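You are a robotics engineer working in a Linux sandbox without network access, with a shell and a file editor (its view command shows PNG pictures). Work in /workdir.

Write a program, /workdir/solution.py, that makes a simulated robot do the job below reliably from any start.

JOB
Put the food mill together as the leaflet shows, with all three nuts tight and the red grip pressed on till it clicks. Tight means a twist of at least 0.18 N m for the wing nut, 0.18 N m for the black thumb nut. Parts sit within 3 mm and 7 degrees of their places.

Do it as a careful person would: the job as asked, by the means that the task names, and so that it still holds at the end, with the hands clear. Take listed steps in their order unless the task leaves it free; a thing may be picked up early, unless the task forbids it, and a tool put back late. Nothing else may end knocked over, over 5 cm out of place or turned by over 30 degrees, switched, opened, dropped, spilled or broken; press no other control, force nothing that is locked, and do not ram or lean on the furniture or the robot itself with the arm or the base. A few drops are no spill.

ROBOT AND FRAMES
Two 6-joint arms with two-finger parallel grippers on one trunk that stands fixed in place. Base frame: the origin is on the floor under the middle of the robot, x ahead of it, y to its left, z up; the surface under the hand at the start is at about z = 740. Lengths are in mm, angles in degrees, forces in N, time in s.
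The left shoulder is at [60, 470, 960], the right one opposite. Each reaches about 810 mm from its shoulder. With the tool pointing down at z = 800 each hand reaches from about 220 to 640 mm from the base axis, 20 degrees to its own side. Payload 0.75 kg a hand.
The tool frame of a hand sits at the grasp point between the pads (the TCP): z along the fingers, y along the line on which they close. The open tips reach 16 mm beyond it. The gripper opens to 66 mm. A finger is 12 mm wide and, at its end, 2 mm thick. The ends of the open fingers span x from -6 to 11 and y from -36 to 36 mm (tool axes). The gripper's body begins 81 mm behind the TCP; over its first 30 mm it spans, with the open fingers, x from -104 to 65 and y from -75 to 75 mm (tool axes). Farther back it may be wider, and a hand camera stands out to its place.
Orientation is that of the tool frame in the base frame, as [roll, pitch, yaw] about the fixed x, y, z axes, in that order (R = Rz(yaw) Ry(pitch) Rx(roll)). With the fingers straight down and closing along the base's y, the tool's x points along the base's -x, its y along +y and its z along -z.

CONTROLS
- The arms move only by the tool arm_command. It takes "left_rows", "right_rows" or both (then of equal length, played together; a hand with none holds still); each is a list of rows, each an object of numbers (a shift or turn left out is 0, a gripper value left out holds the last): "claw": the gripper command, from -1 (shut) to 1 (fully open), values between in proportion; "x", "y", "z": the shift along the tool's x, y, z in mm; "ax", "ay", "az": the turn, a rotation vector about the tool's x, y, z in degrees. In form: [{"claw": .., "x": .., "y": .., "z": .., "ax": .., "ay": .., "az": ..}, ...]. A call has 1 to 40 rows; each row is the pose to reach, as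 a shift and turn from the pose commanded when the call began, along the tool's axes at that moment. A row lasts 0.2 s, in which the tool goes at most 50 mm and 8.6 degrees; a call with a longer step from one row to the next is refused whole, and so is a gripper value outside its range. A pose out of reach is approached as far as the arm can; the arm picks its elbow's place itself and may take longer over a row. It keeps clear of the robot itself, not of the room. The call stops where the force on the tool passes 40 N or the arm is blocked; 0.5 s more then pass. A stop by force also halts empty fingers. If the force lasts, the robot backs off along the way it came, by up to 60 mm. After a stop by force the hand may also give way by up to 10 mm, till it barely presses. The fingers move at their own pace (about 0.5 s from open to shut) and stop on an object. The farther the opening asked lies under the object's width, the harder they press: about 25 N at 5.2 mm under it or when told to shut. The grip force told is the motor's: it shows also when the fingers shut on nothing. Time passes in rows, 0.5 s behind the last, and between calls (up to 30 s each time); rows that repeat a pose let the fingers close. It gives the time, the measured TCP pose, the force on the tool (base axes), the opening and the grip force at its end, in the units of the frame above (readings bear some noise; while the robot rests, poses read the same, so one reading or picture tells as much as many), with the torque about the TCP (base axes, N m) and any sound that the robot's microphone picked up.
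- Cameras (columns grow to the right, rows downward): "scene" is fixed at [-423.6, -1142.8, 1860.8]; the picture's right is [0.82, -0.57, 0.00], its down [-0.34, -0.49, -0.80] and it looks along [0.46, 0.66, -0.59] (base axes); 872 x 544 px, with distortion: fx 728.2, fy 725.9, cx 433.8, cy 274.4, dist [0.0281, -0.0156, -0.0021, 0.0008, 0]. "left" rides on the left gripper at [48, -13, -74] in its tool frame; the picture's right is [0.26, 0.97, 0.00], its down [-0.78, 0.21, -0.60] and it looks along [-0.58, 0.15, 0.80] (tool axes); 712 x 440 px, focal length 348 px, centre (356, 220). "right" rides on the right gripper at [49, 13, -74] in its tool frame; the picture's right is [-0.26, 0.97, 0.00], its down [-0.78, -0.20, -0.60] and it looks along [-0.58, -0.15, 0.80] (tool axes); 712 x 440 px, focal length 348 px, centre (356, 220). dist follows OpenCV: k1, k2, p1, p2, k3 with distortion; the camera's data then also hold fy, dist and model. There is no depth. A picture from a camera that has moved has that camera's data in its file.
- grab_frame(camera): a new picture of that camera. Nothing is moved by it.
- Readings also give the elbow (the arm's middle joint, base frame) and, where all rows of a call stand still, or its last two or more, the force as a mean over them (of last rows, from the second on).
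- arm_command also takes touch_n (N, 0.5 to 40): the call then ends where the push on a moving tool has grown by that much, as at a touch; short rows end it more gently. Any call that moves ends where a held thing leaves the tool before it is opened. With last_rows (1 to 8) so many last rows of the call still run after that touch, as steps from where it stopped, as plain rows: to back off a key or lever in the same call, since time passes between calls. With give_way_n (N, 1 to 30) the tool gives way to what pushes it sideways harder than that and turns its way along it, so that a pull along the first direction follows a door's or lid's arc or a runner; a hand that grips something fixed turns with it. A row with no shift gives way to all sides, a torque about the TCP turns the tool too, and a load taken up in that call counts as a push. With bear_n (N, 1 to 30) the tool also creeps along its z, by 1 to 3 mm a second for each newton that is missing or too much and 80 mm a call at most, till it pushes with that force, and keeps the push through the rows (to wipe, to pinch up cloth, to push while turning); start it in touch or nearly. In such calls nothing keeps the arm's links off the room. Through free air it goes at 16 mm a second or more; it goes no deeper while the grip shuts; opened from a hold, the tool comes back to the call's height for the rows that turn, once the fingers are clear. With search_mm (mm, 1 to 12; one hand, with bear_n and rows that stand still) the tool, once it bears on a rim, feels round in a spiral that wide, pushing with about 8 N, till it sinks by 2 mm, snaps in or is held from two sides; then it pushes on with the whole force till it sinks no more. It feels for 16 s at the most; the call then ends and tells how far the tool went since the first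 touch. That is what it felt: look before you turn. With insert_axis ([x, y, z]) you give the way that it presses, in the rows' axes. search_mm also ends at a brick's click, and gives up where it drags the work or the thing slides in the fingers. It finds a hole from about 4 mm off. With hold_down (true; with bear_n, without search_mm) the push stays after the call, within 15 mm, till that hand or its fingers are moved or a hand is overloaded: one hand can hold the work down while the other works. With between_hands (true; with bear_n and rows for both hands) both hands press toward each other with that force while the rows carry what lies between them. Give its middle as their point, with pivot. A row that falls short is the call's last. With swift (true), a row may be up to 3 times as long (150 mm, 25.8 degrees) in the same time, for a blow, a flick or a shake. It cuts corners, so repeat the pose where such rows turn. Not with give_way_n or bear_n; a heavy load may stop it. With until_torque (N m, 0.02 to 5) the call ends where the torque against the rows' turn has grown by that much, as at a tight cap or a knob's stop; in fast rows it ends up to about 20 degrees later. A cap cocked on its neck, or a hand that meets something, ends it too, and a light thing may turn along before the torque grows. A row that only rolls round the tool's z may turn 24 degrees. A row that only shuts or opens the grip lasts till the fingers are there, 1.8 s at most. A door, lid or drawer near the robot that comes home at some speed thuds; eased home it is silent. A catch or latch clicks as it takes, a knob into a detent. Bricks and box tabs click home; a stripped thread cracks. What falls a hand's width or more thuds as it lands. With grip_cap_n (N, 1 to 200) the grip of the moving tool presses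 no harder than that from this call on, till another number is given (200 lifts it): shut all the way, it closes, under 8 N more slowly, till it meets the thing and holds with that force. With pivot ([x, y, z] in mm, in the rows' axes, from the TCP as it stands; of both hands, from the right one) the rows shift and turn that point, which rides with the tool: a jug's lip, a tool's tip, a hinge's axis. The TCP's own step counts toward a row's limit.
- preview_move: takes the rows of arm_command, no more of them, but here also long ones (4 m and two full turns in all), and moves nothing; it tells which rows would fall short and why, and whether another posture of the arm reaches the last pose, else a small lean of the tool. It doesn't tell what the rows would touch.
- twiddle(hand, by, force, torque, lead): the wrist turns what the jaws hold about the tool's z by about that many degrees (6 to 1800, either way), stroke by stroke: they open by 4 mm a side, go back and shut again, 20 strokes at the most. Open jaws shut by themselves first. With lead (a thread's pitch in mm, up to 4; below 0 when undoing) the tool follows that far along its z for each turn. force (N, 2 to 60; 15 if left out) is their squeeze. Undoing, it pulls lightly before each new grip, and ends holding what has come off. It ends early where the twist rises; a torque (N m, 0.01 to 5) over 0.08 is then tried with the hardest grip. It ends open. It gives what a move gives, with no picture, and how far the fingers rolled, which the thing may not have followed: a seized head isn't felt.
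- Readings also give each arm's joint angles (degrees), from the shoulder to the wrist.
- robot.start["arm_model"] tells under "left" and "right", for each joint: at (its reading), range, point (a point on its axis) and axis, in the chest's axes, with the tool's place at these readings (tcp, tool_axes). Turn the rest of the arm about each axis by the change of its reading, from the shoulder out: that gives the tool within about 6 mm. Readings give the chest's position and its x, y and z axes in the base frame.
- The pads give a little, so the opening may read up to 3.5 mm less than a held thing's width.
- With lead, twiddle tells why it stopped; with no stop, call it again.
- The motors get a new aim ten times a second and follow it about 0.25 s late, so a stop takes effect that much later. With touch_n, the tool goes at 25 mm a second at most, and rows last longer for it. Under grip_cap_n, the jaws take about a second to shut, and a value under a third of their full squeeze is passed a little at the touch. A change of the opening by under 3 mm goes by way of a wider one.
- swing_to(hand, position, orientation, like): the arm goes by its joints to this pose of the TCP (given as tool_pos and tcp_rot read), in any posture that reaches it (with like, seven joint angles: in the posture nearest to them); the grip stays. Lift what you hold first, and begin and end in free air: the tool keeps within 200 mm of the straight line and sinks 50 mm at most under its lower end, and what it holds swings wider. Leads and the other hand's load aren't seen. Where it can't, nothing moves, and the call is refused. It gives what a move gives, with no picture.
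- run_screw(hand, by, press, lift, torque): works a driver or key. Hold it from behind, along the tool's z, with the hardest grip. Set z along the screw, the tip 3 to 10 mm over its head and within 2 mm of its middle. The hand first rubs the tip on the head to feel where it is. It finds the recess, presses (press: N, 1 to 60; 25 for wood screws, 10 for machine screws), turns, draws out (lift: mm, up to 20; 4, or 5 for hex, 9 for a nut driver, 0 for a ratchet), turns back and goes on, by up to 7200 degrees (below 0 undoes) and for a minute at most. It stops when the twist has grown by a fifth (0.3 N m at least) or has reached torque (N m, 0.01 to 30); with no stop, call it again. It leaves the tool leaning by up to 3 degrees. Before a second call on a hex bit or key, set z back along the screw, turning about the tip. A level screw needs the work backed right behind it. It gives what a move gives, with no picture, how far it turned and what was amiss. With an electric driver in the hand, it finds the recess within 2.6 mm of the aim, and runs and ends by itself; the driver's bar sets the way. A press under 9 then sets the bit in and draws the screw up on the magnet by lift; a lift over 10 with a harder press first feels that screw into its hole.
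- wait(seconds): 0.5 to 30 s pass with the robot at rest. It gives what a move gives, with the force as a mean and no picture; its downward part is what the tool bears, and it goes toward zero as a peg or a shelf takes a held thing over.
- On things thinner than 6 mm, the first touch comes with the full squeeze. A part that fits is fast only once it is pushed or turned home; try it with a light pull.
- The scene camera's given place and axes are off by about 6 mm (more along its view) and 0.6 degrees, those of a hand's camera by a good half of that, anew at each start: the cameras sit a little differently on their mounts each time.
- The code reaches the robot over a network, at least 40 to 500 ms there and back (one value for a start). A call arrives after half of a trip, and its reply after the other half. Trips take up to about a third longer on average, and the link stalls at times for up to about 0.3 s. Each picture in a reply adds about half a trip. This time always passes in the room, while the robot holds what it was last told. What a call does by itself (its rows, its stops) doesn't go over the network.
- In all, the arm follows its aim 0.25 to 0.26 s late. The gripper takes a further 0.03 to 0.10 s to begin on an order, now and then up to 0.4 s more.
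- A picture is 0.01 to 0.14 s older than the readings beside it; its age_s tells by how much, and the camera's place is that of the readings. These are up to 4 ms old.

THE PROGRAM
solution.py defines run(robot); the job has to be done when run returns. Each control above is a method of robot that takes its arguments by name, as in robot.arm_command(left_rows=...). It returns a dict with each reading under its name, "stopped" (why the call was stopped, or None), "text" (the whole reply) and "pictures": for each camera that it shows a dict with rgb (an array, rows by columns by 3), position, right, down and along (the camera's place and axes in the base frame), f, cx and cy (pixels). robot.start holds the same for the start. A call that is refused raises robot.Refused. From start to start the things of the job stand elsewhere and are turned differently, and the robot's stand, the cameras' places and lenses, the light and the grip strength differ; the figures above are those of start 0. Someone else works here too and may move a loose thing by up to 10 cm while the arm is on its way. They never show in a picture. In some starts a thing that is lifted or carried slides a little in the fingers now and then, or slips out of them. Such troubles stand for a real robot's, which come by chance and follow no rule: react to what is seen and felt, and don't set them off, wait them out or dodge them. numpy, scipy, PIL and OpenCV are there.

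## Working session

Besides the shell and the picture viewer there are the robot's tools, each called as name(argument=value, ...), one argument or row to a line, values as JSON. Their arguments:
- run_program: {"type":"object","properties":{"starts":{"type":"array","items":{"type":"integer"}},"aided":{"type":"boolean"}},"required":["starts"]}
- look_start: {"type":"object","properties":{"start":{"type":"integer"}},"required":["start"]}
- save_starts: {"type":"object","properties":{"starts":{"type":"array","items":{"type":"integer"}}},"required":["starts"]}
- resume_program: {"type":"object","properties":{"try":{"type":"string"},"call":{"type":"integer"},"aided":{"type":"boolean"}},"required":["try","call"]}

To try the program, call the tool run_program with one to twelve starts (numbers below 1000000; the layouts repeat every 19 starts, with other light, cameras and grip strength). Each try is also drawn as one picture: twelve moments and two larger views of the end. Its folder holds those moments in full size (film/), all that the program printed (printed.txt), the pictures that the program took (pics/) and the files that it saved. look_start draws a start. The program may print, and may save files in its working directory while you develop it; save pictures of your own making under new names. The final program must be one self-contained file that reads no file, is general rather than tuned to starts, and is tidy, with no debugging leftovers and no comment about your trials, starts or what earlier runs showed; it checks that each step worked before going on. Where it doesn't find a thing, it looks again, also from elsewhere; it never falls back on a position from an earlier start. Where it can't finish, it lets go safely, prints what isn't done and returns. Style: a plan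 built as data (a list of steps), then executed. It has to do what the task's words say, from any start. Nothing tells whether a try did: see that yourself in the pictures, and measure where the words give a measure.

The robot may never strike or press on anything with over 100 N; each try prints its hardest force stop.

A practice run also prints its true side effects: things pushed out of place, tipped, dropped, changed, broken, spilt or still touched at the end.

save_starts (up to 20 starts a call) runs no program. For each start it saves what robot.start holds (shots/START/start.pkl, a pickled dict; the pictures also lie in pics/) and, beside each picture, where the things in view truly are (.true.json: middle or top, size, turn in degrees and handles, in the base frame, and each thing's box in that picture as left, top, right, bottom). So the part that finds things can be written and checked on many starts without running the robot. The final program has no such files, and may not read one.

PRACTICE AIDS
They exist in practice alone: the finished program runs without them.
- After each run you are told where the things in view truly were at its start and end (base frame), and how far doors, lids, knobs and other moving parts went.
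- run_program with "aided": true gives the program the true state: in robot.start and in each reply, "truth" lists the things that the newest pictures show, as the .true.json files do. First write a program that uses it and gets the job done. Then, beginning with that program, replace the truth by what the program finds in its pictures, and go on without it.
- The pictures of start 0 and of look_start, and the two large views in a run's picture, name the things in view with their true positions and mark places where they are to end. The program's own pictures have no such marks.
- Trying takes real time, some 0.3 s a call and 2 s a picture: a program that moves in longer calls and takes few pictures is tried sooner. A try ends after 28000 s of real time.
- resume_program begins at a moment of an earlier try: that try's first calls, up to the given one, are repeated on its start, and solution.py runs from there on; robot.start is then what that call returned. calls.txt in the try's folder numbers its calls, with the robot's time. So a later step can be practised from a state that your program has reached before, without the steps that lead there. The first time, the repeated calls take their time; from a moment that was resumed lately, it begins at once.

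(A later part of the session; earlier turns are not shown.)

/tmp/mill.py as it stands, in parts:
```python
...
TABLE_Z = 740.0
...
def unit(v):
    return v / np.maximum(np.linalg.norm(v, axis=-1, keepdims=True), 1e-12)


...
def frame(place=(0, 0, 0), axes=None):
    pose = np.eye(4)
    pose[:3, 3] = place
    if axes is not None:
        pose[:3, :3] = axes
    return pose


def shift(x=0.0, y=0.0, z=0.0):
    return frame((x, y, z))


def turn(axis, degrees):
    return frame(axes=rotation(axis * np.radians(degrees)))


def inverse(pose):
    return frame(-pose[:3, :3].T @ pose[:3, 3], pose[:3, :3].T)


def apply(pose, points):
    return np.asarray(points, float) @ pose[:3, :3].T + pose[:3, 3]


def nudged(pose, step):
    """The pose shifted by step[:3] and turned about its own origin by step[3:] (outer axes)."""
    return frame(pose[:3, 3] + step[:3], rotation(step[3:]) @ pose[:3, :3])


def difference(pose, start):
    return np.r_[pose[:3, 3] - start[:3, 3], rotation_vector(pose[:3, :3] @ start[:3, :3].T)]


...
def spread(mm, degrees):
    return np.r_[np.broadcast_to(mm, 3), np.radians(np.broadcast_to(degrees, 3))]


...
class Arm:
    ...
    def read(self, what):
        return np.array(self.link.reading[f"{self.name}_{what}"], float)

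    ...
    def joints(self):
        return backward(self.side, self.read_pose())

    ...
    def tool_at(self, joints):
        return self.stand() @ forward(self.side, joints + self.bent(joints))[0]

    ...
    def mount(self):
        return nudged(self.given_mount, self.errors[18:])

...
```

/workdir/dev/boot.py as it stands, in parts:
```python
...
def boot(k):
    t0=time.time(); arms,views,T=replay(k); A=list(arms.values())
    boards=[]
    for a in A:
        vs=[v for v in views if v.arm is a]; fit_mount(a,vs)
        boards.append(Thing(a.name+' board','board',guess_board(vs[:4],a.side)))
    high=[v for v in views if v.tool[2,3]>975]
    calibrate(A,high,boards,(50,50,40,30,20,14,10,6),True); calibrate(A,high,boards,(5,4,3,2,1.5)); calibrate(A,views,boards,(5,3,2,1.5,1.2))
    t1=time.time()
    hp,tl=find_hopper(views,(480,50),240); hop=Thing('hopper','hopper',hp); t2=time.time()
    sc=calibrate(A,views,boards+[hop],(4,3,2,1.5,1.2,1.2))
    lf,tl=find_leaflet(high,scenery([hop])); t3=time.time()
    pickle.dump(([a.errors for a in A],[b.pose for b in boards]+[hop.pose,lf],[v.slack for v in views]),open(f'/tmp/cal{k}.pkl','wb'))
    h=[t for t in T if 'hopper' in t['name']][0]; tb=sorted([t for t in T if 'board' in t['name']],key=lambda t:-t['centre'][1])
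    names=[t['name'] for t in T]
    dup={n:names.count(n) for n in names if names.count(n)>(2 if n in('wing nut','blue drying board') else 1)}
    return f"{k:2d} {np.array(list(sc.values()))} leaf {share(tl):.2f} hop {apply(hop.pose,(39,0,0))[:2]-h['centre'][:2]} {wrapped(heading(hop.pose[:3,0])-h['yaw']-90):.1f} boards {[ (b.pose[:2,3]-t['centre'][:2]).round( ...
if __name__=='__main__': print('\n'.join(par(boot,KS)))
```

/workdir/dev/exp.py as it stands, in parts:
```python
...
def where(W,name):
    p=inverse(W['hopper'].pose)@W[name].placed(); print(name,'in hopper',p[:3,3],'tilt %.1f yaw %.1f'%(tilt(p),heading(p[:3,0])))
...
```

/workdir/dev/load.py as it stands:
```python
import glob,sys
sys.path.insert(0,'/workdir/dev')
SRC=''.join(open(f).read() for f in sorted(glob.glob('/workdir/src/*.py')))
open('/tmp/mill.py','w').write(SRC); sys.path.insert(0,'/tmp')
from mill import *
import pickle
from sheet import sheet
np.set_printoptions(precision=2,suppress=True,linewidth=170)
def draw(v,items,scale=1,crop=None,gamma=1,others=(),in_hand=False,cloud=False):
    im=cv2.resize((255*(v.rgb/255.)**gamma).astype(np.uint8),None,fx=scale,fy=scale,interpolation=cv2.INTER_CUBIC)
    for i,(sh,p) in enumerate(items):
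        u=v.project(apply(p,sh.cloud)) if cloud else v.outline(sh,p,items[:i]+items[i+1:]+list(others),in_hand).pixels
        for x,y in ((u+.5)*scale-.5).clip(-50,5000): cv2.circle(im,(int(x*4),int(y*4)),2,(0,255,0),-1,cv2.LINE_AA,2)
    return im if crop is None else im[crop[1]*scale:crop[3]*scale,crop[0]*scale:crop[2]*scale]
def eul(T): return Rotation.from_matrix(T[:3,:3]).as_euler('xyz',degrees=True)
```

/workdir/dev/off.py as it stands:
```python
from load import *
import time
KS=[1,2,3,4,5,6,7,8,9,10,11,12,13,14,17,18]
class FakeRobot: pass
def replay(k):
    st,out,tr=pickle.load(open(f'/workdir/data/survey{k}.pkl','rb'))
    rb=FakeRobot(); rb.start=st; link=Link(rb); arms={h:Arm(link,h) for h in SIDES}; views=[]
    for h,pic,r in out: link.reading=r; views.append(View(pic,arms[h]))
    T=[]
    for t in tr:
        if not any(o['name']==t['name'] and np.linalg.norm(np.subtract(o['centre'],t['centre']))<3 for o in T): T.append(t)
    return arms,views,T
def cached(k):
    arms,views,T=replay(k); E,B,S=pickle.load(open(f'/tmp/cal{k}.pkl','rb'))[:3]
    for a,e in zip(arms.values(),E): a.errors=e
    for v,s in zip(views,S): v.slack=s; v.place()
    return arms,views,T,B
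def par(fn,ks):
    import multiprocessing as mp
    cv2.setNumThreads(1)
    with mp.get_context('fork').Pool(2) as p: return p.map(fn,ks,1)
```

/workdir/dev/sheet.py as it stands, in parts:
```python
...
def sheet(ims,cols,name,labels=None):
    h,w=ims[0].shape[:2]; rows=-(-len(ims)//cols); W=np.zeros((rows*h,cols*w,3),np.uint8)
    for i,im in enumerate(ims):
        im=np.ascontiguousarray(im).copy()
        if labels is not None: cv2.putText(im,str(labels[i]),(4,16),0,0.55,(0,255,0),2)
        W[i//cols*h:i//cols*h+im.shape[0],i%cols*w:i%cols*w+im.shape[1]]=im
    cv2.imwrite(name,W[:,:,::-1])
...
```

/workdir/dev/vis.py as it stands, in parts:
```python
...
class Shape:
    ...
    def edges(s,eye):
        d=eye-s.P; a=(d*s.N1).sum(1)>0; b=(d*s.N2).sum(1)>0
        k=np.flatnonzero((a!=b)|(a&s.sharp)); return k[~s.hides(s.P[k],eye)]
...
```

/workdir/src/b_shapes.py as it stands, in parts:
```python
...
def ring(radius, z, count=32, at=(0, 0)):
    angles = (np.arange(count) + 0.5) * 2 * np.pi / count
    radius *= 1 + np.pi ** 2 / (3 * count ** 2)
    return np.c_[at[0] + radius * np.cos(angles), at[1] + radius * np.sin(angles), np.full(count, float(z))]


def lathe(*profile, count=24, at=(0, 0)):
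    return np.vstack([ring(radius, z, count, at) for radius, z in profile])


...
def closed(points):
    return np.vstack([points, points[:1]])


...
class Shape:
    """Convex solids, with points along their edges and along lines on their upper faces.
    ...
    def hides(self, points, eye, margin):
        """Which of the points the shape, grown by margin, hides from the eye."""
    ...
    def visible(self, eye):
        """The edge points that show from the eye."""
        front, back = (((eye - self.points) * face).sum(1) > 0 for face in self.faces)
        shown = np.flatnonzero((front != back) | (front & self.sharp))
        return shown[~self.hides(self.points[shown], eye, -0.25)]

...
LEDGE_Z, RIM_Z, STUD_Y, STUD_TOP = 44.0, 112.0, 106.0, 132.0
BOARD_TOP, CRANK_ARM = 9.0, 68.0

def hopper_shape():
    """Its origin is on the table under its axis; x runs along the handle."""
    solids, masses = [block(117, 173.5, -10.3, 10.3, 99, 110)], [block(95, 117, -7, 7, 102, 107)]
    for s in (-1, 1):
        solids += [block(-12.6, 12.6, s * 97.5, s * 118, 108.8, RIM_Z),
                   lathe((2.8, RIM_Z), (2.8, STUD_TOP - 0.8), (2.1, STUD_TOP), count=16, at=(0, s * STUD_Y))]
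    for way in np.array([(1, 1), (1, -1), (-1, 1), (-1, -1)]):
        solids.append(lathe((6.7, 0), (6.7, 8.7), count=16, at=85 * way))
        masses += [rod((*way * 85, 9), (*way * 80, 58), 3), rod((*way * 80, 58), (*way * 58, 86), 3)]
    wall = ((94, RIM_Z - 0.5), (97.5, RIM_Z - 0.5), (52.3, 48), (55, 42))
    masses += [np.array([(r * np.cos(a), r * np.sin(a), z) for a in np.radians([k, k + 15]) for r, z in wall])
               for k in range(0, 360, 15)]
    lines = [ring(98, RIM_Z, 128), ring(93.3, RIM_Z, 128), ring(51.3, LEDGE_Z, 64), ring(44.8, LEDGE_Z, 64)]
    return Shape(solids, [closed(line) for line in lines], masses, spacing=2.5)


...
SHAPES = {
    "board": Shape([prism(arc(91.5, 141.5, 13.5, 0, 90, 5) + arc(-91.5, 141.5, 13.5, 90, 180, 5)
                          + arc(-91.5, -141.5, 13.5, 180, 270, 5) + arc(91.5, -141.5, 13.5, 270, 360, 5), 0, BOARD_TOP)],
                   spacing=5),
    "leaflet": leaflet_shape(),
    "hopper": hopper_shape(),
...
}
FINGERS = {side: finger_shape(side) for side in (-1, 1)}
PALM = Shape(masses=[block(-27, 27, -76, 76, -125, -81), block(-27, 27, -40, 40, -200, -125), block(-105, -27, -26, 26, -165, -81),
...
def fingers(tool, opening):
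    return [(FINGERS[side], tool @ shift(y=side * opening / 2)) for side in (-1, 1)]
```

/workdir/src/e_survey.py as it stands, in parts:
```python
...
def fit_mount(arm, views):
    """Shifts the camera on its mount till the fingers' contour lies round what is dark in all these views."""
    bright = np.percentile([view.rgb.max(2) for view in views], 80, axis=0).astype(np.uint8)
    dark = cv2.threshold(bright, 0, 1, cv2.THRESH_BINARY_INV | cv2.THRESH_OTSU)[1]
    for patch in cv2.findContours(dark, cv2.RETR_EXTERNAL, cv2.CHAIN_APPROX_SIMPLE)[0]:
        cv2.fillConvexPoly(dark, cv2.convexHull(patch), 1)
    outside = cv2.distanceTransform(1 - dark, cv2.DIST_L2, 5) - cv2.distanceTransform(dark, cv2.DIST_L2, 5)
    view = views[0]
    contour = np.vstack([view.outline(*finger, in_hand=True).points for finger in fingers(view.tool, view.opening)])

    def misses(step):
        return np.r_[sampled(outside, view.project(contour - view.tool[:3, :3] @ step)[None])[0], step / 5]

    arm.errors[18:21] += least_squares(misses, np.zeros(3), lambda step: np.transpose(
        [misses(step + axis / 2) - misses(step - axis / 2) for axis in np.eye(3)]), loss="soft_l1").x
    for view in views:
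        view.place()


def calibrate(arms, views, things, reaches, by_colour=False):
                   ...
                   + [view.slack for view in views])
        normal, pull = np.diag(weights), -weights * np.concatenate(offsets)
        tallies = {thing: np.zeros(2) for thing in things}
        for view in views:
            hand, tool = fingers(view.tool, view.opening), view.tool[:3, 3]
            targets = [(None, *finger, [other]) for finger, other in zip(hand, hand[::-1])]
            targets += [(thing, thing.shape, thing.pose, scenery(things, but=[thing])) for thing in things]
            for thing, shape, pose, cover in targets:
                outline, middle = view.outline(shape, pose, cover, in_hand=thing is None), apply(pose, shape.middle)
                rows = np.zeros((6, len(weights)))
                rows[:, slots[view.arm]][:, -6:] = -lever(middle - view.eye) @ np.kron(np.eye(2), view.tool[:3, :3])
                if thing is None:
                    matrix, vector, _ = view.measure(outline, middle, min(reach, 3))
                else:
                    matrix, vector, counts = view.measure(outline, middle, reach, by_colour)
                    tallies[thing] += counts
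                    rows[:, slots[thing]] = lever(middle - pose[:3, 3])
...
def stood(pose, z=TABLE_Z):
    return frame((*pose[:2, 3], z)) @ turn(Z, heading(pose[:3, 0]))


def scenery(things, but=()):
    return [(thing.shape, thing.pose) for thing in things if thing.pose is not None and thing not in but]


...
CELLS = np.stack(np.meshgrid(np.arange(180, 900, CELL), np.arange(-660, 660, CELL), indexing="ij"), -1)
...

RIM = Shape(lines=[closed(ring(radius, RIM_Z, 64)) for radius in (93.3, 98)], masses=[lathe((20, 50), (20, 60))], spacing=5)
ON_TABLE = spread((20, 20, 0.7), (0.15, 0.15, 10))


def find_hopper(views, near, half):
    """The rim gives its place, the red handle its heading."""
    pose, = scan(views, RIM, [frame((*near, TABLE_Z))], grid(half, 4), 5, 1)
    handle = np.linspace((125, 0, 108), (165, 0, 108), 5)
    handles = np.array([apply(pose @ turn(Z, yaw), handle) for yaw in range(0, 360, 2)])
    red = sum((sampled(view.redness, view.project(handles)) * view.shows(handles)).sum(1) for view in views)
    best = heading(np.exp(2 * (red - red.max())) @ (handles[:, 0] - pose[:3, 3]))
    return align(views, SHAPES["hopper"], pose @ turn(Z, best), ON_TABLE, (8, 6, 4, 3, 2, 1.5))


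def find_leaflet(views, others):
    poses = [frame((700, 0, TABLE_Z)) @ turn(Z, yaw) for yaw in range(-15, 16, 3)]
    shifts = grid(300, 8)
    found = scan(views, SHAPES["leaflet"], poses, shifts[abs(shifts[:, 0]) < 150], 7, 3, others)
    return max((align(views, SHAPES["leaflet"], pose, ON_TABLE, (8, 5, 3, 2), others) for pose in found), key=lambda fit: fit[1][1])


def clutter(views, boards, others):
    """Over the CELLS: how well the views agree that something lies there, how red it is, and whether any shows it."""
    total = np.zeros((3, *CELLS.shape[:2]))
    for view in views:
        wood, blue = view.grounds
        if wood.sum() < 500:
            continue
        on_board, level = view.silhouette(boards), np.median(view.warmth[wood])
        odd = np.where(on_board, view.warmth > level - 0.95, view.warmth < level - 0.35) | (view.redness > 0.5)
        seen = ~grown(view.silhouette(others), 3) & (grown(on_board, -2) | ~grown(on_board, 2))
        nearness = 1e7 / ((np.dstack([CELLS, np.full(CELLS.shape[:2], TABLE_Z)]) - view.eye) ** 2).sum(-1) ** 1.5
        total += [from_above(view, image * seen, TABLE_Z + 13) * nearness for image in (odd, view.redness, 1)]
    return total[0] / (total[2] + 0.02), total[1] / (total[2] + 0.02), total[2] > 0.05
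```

View /tmp/a.png

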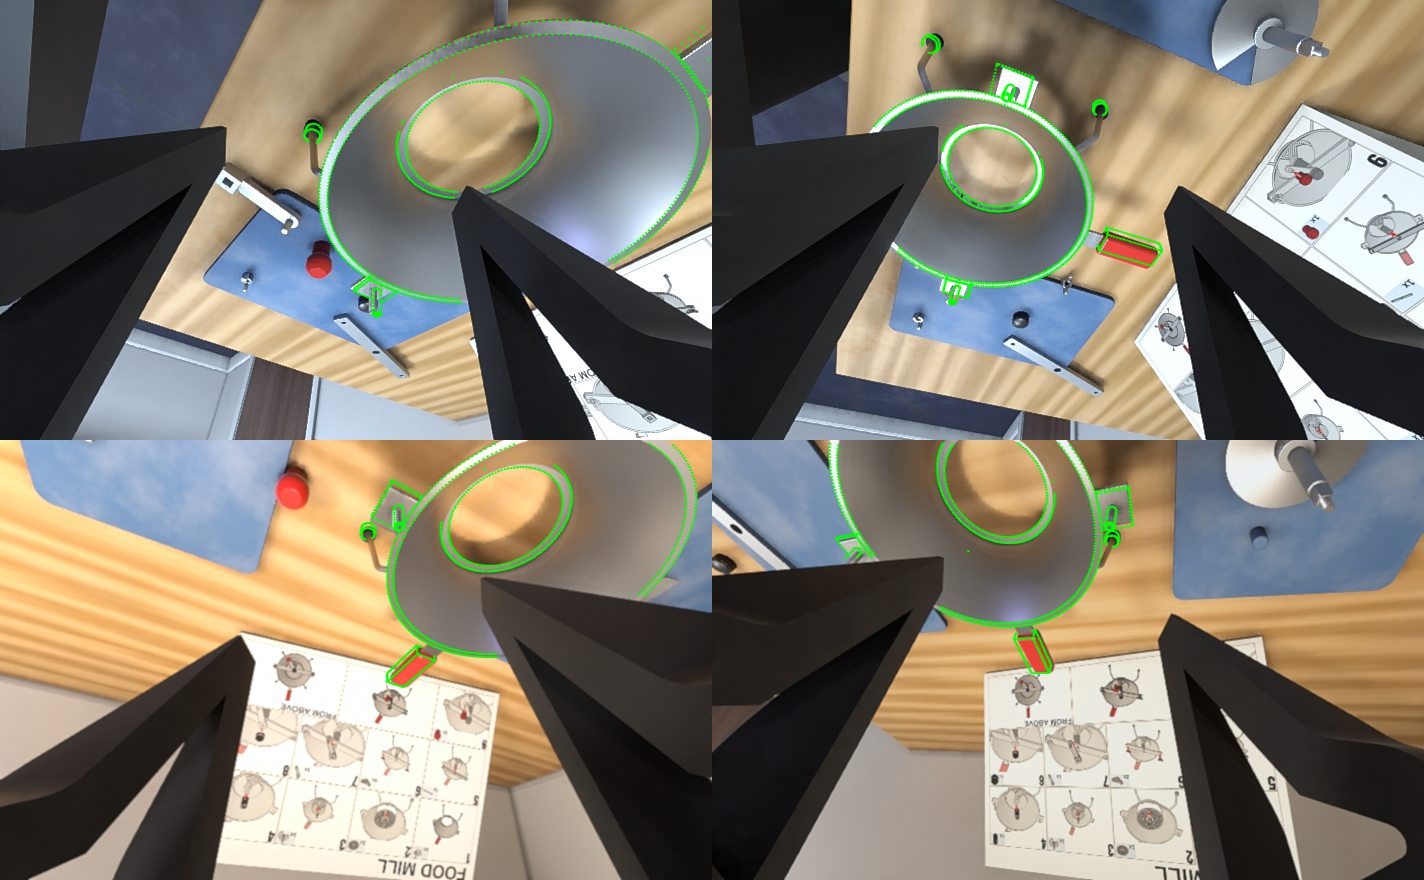

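```bash
cd /workdir; cat > src/c_vision.py <<'E'
# ---------------------------------------------------------------- pictures

Outline = namedtuple("Outline", "points pixels normals lengths")
Fit = namedtuple("Fit", "pose share length")
SLOPE_UNIT = 4096


def sampled(image, pixels):
    pixels = pixels.astype(np.float32)
    return cv2.remap(image, pixels[..., 0], pixels[..., 1], cv2.INTER_LINEAR, borderMode=cv2.BORDER_REPLICATE)


def grown(mask, pixels):
    kernel = cv2.getStructuringElement(cv2.MORPH_ELLIPSE, (2 * abs(pixels) + 1,) * 2)
    return (cv2.dilate if pixels > 0 else cv2.erode)(mask.astype(np.uint8), kernel) > 0


class View:
    """A picture of a hand camera, with the arm's readings at that moment."""

    def __init__(self, picture, arm):
        self.rgb, self.arm, self.joints, self.opening = picture["rgb"], arm, arm.joints(), arm.opening
        self.focal, self.centre = picture["f"], np.array([picture["cx"], picture["cy"]]) - 0.5
        if "dist" in picture:
            old, new = (np.array([[self.focal, 0, self.centre[0]], [0, fy, self.centre[1]], Z])
                        for fy in (picture.get("fy", self.focal), self.focal))
            self.rgb = cv2.undistort(self.rgb, old, np.array(picture["dist"], float), None, new)
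        colours = self.colours(0.6)
        self.slopes = [np.int16(cv2.Sobel(colours, -1, *order, scale=SLOPE_UNIT / 8)) for order in ((1, 0), (0, 1))]
        self.slack = np.zeros(6)
        self.edge_maps = {}
        self.place()

    def colours(self, blur=1.0):
        """Brightness, warmth (red over blue) and the lack of green, all as logarithms."""
        light = cv2.log(cv2.GaussianBlur(self.rgb.astype(np.float32), (0, 0), blur) + 25)
        return cv2.transform(light, np.array([[1 / 3, 1 / 3, 1 / 3], [1, 0, -1], [0.5, -1, 0.5]]))

    @cached_property
    def red(self):
        _, warmth, magenta = cv2.split(self.colours())
        return warmth / 2 + magenta > 0.6

    @cached_property
    def grounds(self):
        """Where the picture shows bare wood, and where a blue board (the floor is blue too, but dark)."""
        brightness, warmth, _ = cv2.split(self.colours())
        wood = (warmth > 0.33) & ~self.red
        level = np.median(brightness[wood]) if wood.any() else 5.3
        return grown(wood, -1), grown((warmth < -0.22) & (brightness - warmth / 2 > level - 0.3), -2)

    @cached_property
    def borders(self):
        wood, board = self.grounds
        return cv2.GaussianBlur(np.uint8(255) * (grown(wood, 4) & grown(board, 5)), (0, 0), 2)

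    def place(self):
        """Takes over the arm's newest calibration."""
        self.tool = nudged(self.arm.tool_at(self.joints), self.slack)
        self.camera = self.tool @ self.arm.mount()
        self.eye = self.camera[:3, 3]
        self.masked = grown(self.silhouette(fingers(self.tool, self.opening)), 3)

    def project(self, points):
        local = (points - self.eye) @ self.camera[:3, :3]
        return local[..., :2] / np.maximum(local[..., 2:], 2) * self.focal + self.centre

    def scale(self, point):
        """Pixels to a millimetre at that point."""
        return self.focal / max((point - self.eye) @ self.camera[:3, 2], 50)

    def silhouette(self, things):
        mask = np.zeros(self.rgb.shape[:2], np.uint8)
        for shape, pose in things:
            for solid in shape.solids:
                pixels = self.project(apply(pose, solid.corners)).clip(-8000, 8000)
                cv2.fillConvexPoly(mask, cv2.convexHull(np.rint(pixels * 4).astype(np.int32)), 1, shift=2)
        return mask > 0

    def shows(self, points, past_fingers=True):
        pixels = np.rint(self.project(points)).astype(int)
        shown = ((pixels > 2) & (pixels < np.array(self.rgb.shape[1::-1]) - 3)).all(-1)
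        shown &= (points - self.eye) @ self.camera[:3, 2] > 15
        if past_fingers:
            shown[shown] = ~self.masked[pixels[shown][:, 1], pixels[shown][:, 0]]
        return shown

    def outline(self, shape, pose, others=(), past_fingers=True):
        """The edges of a shape that this picture should show."""
        index = shape.visible(apply(inverse(pose), self.eye))
        index = index[self.shows(apply(pose, shape.points[index]), past_fingers)]
        points = apply(pose, shape.points[index])
        free = ~hidden(points, self.eye, others)
        index, points = index[free], points[free]
        pixels = self.project(points)
        along = self.project(points + shape.steps[index] @ pose[:3, :3].T) - pixels
        return Outline(points, pixels, unit(along)[:, ::-1] * (1, -1), np.linalg.norm(along, axis=1))

    def seek_border(self, outline, reach):
        """For each outline point: how far along its normal a board borders on wood, and how clearly."""
        steps = np.arange(-2.5 * reach, 2.5 * reach, 1.5)
        clear = sampled(self.borders, outline.pixels[:, None] + steps[:, None] * outline.normals[:, None]) / 255
        best = (clear * np.exp(-steps ** 2 / (2 * reach ** 2))).argmax(1)
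        return steps[best], clear[np.arange(len(best)), best]

    def seek_edge(self, outline, reach):
        """For each outline point: how far along its normal the best edge lies, and how clear that is."""
        steps = np.linspace(-1, 1, 2 * int(np.ceil(5 * min(reach, 8) + 2)) + 1) * (2.5 * reach + 1)
        normals = np.float32(outline.normals[:, None] / SLOPE_UNIT)
        pixels = outline.pixels[:, None] + steps[:, None] * outline.normals[:, None]
        dx, dy = (sampled(slope, pixels) for slope in self.slopes)
        across = np.linalg.norm(dx * normals[..., :1] + dy * normals[..., 1:], axis=-1)
        lengthwise = np.linalg.norm(dx * normals[..., 1:] - dy * normals[..., :1], axis=-1)
        strength = np.maximum(across - lengthwise, 0)[:, 1:-1] ** 2
        across = cv2.GaussianBlur(across, (5, 1), 0.9)
        before, here, after = across[:, :-2], across[:, 1:-1], across[:, 2:]
        clear = ((here >= before) & (here > after)) * strength / (strength + (0.025 + 0.004 * reach) ** 2)
        best = (clear * np.exp(-steps[1:-1] ** 2 / (2 * reach ** 2))).argmax(1)
        at = np.arange(len(best)), best
        fine = (before[at] - after[at]) / np.minimum(before[at] - 2 * here[at] + after[at], -1e-9) / 2
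        return steps[best + 1] + fine.clip(-1, 1) * (steps[1] - steps[0]), clear[at]

    def measure(self, outline, origin, reach, by_colour=False):
        """Normal equations for a small move of the outline about origin, with its length and matched length."""
        if len(outline.points) < 3:
            return np.zeros((6, 6)), np.zeros(6), np.zeros(2)
        miss, clear = (self.seek_border if by_colour else self.seek_edge)(outline, reach)
        weight = clear * np.minimum(outline.lengths, 6) / (3 * reach ** 2) / (1 + (miss / (0.6 * reach)) ** 2) ** 2
        local = (outline.points - self.eye) @ self.camera[:3, :3]
        slope = np.c_[outline.normals, -(outline.normals * local[:, :2]).sum(1) / local[:, 2]]
        slope = slope * self.focal / local[:, 2:] @ self.camera[:3, :3].T
        slope = np.hstack([slope, np.cross(outline.points - origin, slope)])
        matched = outline.lengths @ (clear * np.exp(-(miss / np.maximum(1.2, 0.4 * self.focal / local[:, 2])) ** 4))
        return slope.T @ (slope * weight[:, None]), slope.T @ (weight * miss), np.array([outline.lengths.sum(), matched])

    def edge_map(self, blur):
        """Edge strength by direction, spread by some pixels: for trying many poses quickly."""
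        if blur not in self.edge_maps:
            dx, dy = (np.float32(slope) / SLOPE_UNIT for slope in self.slopes)
            xx, xy, yy = (cv2.transform(product, np.ones((1, 3))) for product in (dx * dx, dx * dy, dy * dy))
            maps = []
            for angle in np.arange(8) * np.pi / 4:
                leaning = float(np.cos(angle)) * (xx - yy) + float(2 * np.sin(angle)) * xy
                across, lengthwise = (cv2.sqrt(abs(xx + yy + way * leaning) / 2) for way in (1, -1))
                strength = np.maximum(across - 1.3 * lengthwise, 0) ** 2
                strength = cv2.dilate(np.uint8(255 * strength / (strength + 0.04 ** 2)) * ~self.masked, np.ones((blur, blur)))
                maps.append(cv2.GaussianBlur(strength, (0, 0), blur / 2.5))
            self.edge_maps = {blur: np.array(maps)}
        return self.edge_maps[blur]

    def support(self, outline, shifts, blur):
        """For each shift of the outline: how long it shows, and how much of that lies on edges."""
        every = slice(None, None, len(outline.points) // 80 + 1)
        bins = np.rint(np.arctan2(outline.normals[every, 1], outline.normals[every, 0]) / (np.pi / 8)).astype(int) % 8
        x, y, depth = (np.float32(self.camera[:3, :3].T @ (outline.points[every] - self.eye).T)[:, None]
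                       + np.float32(self.camera[:3, :3].T @ shifts.T)[..., None])
        height, width = self.masked.shape
        column, row = (np.clip(value * self.focal / np.maximum(depth, 2) + middle + 0.5, 0, size - 1).astype(np.int32)
                       for value, middle, size in zip((x, y), np.float32(self.centre), (width, height)))
        shown = (column % (width - 1) > 0) & (row % (height - 1) > 0) & ~self.masked[row, column]
        lengths = outline.lengths[every] * every.step
        return np.c_[shown @ lengths, (shown * self.edge_map(blur)[bins, row, column]) @ lengths / 255]


def hidden(points, eye, others):
    covered = np.zeros(len(points), bool)
    for shape, pose in others:
        back = inverse(pose)
        covered |= shape.hides(apply(back, points), apply(back, eye), 0.5)
    return covered


def in_the_way(view, point, radius, others):
    """Those of the others that may hide a ball of that radius."""
    ray = view.eye - point

    def distance(middle):
        return np.linalg.norm(point + np.clip((middle - point) @ ray / (ray @ ray), 0, 1) * ray - middle)

    return [(shape, pose) for shape, pose in others if distance(apply(pose, shape.middle)) < radius + shape.radius]


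def share(tally):
    """The part of an outline that was found; little is made of a short one."""
    return tally[..., 1] / (tally[..., 0] + 30)


def align(views, shape, pose, doubt, within, others=(), axes=np.eye(3)):
    """Fits one shape to the pictures, from a pose that is off by about `within` mm.

    doubt, given along `axes`, tells how freely it may shift and turn about its middle.
    """
    middle = frame(shape.middle)
    start = pose = pose @ middle
    covers = [in_the_way(view, start[:3, 3], shape.radius + 3 * within, others) for view in views]
    prior = np.kron(np.eye(2), axes) @ np.diag(doubt ** -2.0) @ np.kron(np.eye(2), axes.T)
    for mm in [*np.geomspace(within, 0.35, 3 + int(2 * np.log(within / 0.35))), 0.35]:
        normal, pull, tally = prior, -prior @ difference(pose, start), np.zeros(2)
        for view, cover in zip(views, covers):
            outline = view.outline(shape, pose @ inverse(middle), cover)
            matrix, vector, counts = view.measure(outline, pose[:3, 3], max(1.2, mm * view.scale(pose[:3, 3])))
            normal, pull, tally = normal + matrix, pull + vector, tally + counts
        pose = nudged(pose, np.linalg.solve(normal, pull))
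    return Fit(pose @ inverse(middle), share(tally), tally[0])


def grid(half, step, heights=(0,)):
    line = np.arange(-(half // step), half // step + 1) * step
    return np.array([(x, y, z) for x in line for y in line for z in heights], float)


def scan(views, shape, poses, shifts, step, keep, others=()):
    """The most promising of these poses, each at its best shift. The shifts lie `step` mm apart."""
    scores = np.zeros((len(poses), len(shifts), 2))
    middle = apply(poses[0], shape.middle) + shifts.mean(0)
    for view in views:
        blur = int(np.clip(step * view.scale(middle), 3, 13)) | 1
        cover = in_the_way(view, middle, shape.radius, others)
        for score, pose in zip(scores, poses):
            score += view.support(view.outline(shape, pose, cover, past_fingers=False), shifts, blur)
    scores = scores[..., 1] / (scores[..., 0] + 30 + 0.2 * scores[..., 0].max())
    return [frame(shifts[scores[k].argmax()]) @ poses[k] for k in np.argsort(-scores.max(1))[:keep]]


def best_fit(fits):
    return max(fits, key=lambda fit: fit.share)


E
python - <<'E'
p='/workdir/src/e_survey.py'; s=open(p).read()
s=s.replace("view.outline(*finger, in_hand=True)","view.outline(*finger, past_fingers=False)").replace("in_hand=thing is None","past_fingers=thing is not None")
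i=s.index('RIM = Shape(')
s=s[:i]+'''RIM = Shape(lines=[closed(ring(radius, RIM_Z, 64)) for radius in (93.3, 98)], masses=[lathe((20, 50), (20, 60))], spacing=5)
ON_TABLE = spread((20, 20, 0.7), (0.15, 0.15, 10))


def showing(views, point, count):
    """The views that show this point largest, and not too near their borders."""
    around = point + grid(15, 15)
    return sorted((view for view in views if view.shows(around).mean() > 0.7), key=lambda view: -view.scale(point))[:count]


def find_hopper(views, near, half):
    """The rim gives its place, the red handle its rough heading, and the fittings round the rim the fine one."""
    pose, = scan(views, RIM, [frame((*near, TABLE_Z))], grid(half, 5), 5, 1)
    pose = align(views, RIM, pose, ON_TABLE, 4).pose
    handle = np.linspace((125, 0, 108), (165, 0, 108), 5)
    handles = np.array([apply(pose @ turn(Z, yaw), handle) for yaw in range(0, 360, 2)])
    red = sum((sampled(np.float32(view.red), view.project(handles)) * view.shows(handles)).sum(1) for view in views)
    return fit_hopper(views, stood(pose) @ turn(Z, 2 * np.convolve(np.tile(red, 3), np.ones(5), "same")[180:360].argmax()))


def fit_hopper(views, pose, others=()):
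    pose = align(views, SHAPES["hopper"], pose, ON_TABLE, 4, others).pose
    pose, = scan(views, FITTINGS, [pose @ turn(Z, yaw) for yaw in np.arange(-8, 8.1, 0.8)], np.zeros((1, 3)), 1.5, 1, others)
    return align(views, SHAPES["hopper"], pose, ON_TABLE, 1, others)


def find_leaflet(views, others):
    poses = [frame((700, 0, TABLE_Z)) @ turn(Z, yaw) for yaw in range(-15, 16, 3)]
    shifts = grid(300, 8)
    found = scan(views, SHAPES["leaflet"], poses, shifts[abs(shifts[:, 0]) < 150], 8, 3, others)
    return max((align(views, SHAPES["leaflet"], pose, ON_TABLE, 8, others) for pose in found), key=lambda fit: fit.share * fit.length)


def ground(points, boards):
    """The height of the table, or of a board, under each point."""
    on_board = sum((abs(apply(inverse(pose), points)[..., :2]) < (105, 155)).all(-1) for _, pose in boards)
    return TABLE_Z + BOARD_TOP * (on_board > 0)


def clutter(views, boards, others):
    """Over the CELLS: how well the views agree that something lies there, and whether any shows it."""
    cells = np.dstack([CELLS, np.zeros(CELLS.shape[:2])])
    cells[..., 2] = ground(cells, boards) + 5
    odds, total = np.zeros((2, *CELLS.shape[:2]))
    for view in views:
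        (brightness, warmth, _), on_board = cv2.split(view.colours()), view.silhouette(boards)
        odd = view.red.copy()
        for area, bare, way in zip((~on_board, on_board), view.grounds, (-1, 1)):
            if (area & bare).sum() > 300:
                odd |= area & ((way * (warmth - np.median(warmth[area & bare])) > 0.27)
                               | (brightness < np.median(brightness[area & bare]) - 0.8))
        edge = grown(on_board, 3) & ~grown(on_board, -5)
        seen = 1 - (grown(view.silhouette(others), 3) | edge & ~grown(grown(odd, -2), 2))
        weight = view.shows(cells) * 1e7 / np.linalg.norm(cells - view.eye, axis=-1) ** 3
        odds += weight * sampled(np.float32(grown(odd, 1) * seen), view.project(cells))
        total += weight * sampled(np.float32(seen), view.project(cells))
    return odds / (total + 0.05), total > 0.1


'''
open(p,'w').write(s)
p='/workdir/src/b_shapes.py'; s=open(p).read()
s=s.replace('def hopper_shape():','def hopper_shape(with_rings=True):').replace("return Shape(solids, [closed(line) for line in lines], masses, spacing=2.5)","return Shape(solids, [closed(line) for line in lines if with_rings], masses, spacing=2.5)")
s=s.replace("FINGERS = {","FITTINGS = hopper_shape(with_rings=False)\nFINGERS = {")
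open(p,'w').write(s)
p='/workdir/dev/load.py'; s=open(p).read()
s=s.replace("list(others),in_hand)","list(others),not in_hand)"); open(p,'w').write(s)
p='/workdir/dev/boot.py'; s=open(p).read()
s=s.replace("hp,tl=find_hopper(views,(480,50),240);","hp=find_hopper(showing(views,np.array([480,50,850.]),10),(480,50),240).pose;").replace("lf,tl=find_leaflet(high,scenery([hop]));","lf,tl,_=find_leaflet(high,scenery([hop]));").replace("{share(tl):.2f}","{tl:.2f}")
s=s.replace(" mount {A[0].errors[18:21]}{A[1].errors[18:21]}","")
open(p,'w').write(s)
E
cd dev; time timeout 570 python boot.py
```

```text
 1 [0.83 0.88 0.76] leaf 0.72 hop [-1.41  0.92] -0.2 boards [[-2.6, 0.8, 0.2], [-1.1, -0.3, 0.0]] t 5 3 6 {}
 2 [0.73 0.91 0.78] leaf 0.74 hop [-1.34  1.3 ] 0.2 boards [[-2.5, 2.0, -0.0], [-0.2, 1.9, -0.3]] t 5 3 6 {}
 3 [0.8  0.78 0.7 ] leaf 0.59 hop [-0.47  0.7 ] -0.2 boards [[1.0, 1.3, -0.6], [-1.4, 0.2, -0.2]] t 5 3 5 {}
 4 [0.8  0.75 0.67] leaf 0.72 hop [-0.12  2.42] 0.1 boards [[-1.4, 2.5, 0.2], [1.0, 1.5, -0.0]] t 4 3 5 {}
 5 [0.81 0.79 0.63] leaf 0.58 hop [-3.54 -5.35] -0.4 boards [[-1.7, -4.7, -0.4], [-5.6, -5.6, -0.5]] t 4 2 6 {}
 6 [0.82 0.78 0.73] leaf 0.70 hop [-3.68  4.6 ] 0.9 boards [[-5.3, 5.6, 0.8], [-2.0, 4.3, 0.3]] t 3 2 5 {}
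 7 [0.77 0.78 0.77] leaf 0.66 hop [1.34 3.64] 0.1 boards [[0.2, 4.0, -0.1], [1.2, 3.4, 0.3]] t 3 2 6 {}
 8 [0.86 0.84 0.76] leaf 0.72 hop [ 3.08 -3.48] -0.3 boards [[4.6, -3.4, 0.0], [1.9, -3.7, -0.3]] t 4 2 5 {}
 9 [0.82 0.81 0.77] leaf 0.64 hop [ 1.48 -3.93] -0.8 boards [[3.3, -3.6, -0.7], [0.5, -4.0, 0.0]] t 4 2 5 {}
10 [0.82 0.79 0.71] leaf 0.65 hop [  3.2  -10.09] -0.6 boards [[6.5, -9.9, -1.2], [-0.4, -10.7, -0.8]] t 3 2 5 {}
11 [0.83 0.75 0.74] leaf 0.65 hop [1.25 3.97] 0.9 boards [[-0.5, 3.8, 0.5], [3.4, 3.1, 0.4]] t 3 3 4 {}
12 [0.81 0.78 0.76] leaf 0.78 hop [0.91 0.43] -0.3 boards [[2.0, 0.1, -0.5], [-0.6, -0.9, -0.3]] t 4 2 4 {}
13 [0.83 0.94 0.78] leaf 0.65 hop [3.89 3.63] -0.0 boards [[2.2, 3.5, -0.1], [4.5, 3.1, 0.2]] t 3 2 4 {}
14 [0.73 0.79 0.76] leaf 0.65 hop [2.38 0.2 ] 0.3 boards [[1.6, -0.4, -0.3], [2.7, -0.6, -0.0]] t 3 2 4 {}
17 [0.85 0.84 0.71] leaf 0.63 hop [7.95 0.72] 0.1 boards [[8.4, 1.0, -0.2], [8.7, 0.0, -0.2]] t 3 2 4 {}
18 [0.79 0.87 0.72] leaf 0.61 hop [1.96 0.63] 0.1 boards [[0.5, 1.5, 0.2], [2.0, 0.2, 0.4]] t 3 1 4 {}
real	1m26.661s
user	2m47.569s
sys	0m1.209s
```

```bash
cd /workdir/dev; cat > /tmp/t.py <<'E'
import sys; sys.path.insert(0,'/workdir/dev')
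from off import *
def f(k):
    arms,views,T,B=cached(k); it=list(zip([SHAPES[n] for n in('board','board','hopper','leaflet')],B))
    o,seen=clutter(views,it[:2],it[2:])
    im=np.dstack([o*255,np.where(o>.55,255,o*100),np.where(seen,o*100,160)]).clip(0,255).astype(np.uint8)
    im=np.ascontiguousarray(im)
    for t in T:
        if any(w in t['name'] for w in('board','hopper','leaflet')): continue
        cv2.circle(im,(int((t['centre'][1]+660)/4),int((t['centre'][0]-180)/4)),8,(0,200,255),1)
    return cv2.resize(im[::-1,::-1],None,fx=1.4,fy=1.4,interpolation=cv2.INTER_NEAREST)
sheet(par(f,KS),4,'/tmp/a.png',KS)
E
time python /tmp/t.py
```

```text
real	0m9.486s
user	0m16.321s
sys	0m1.053s
```

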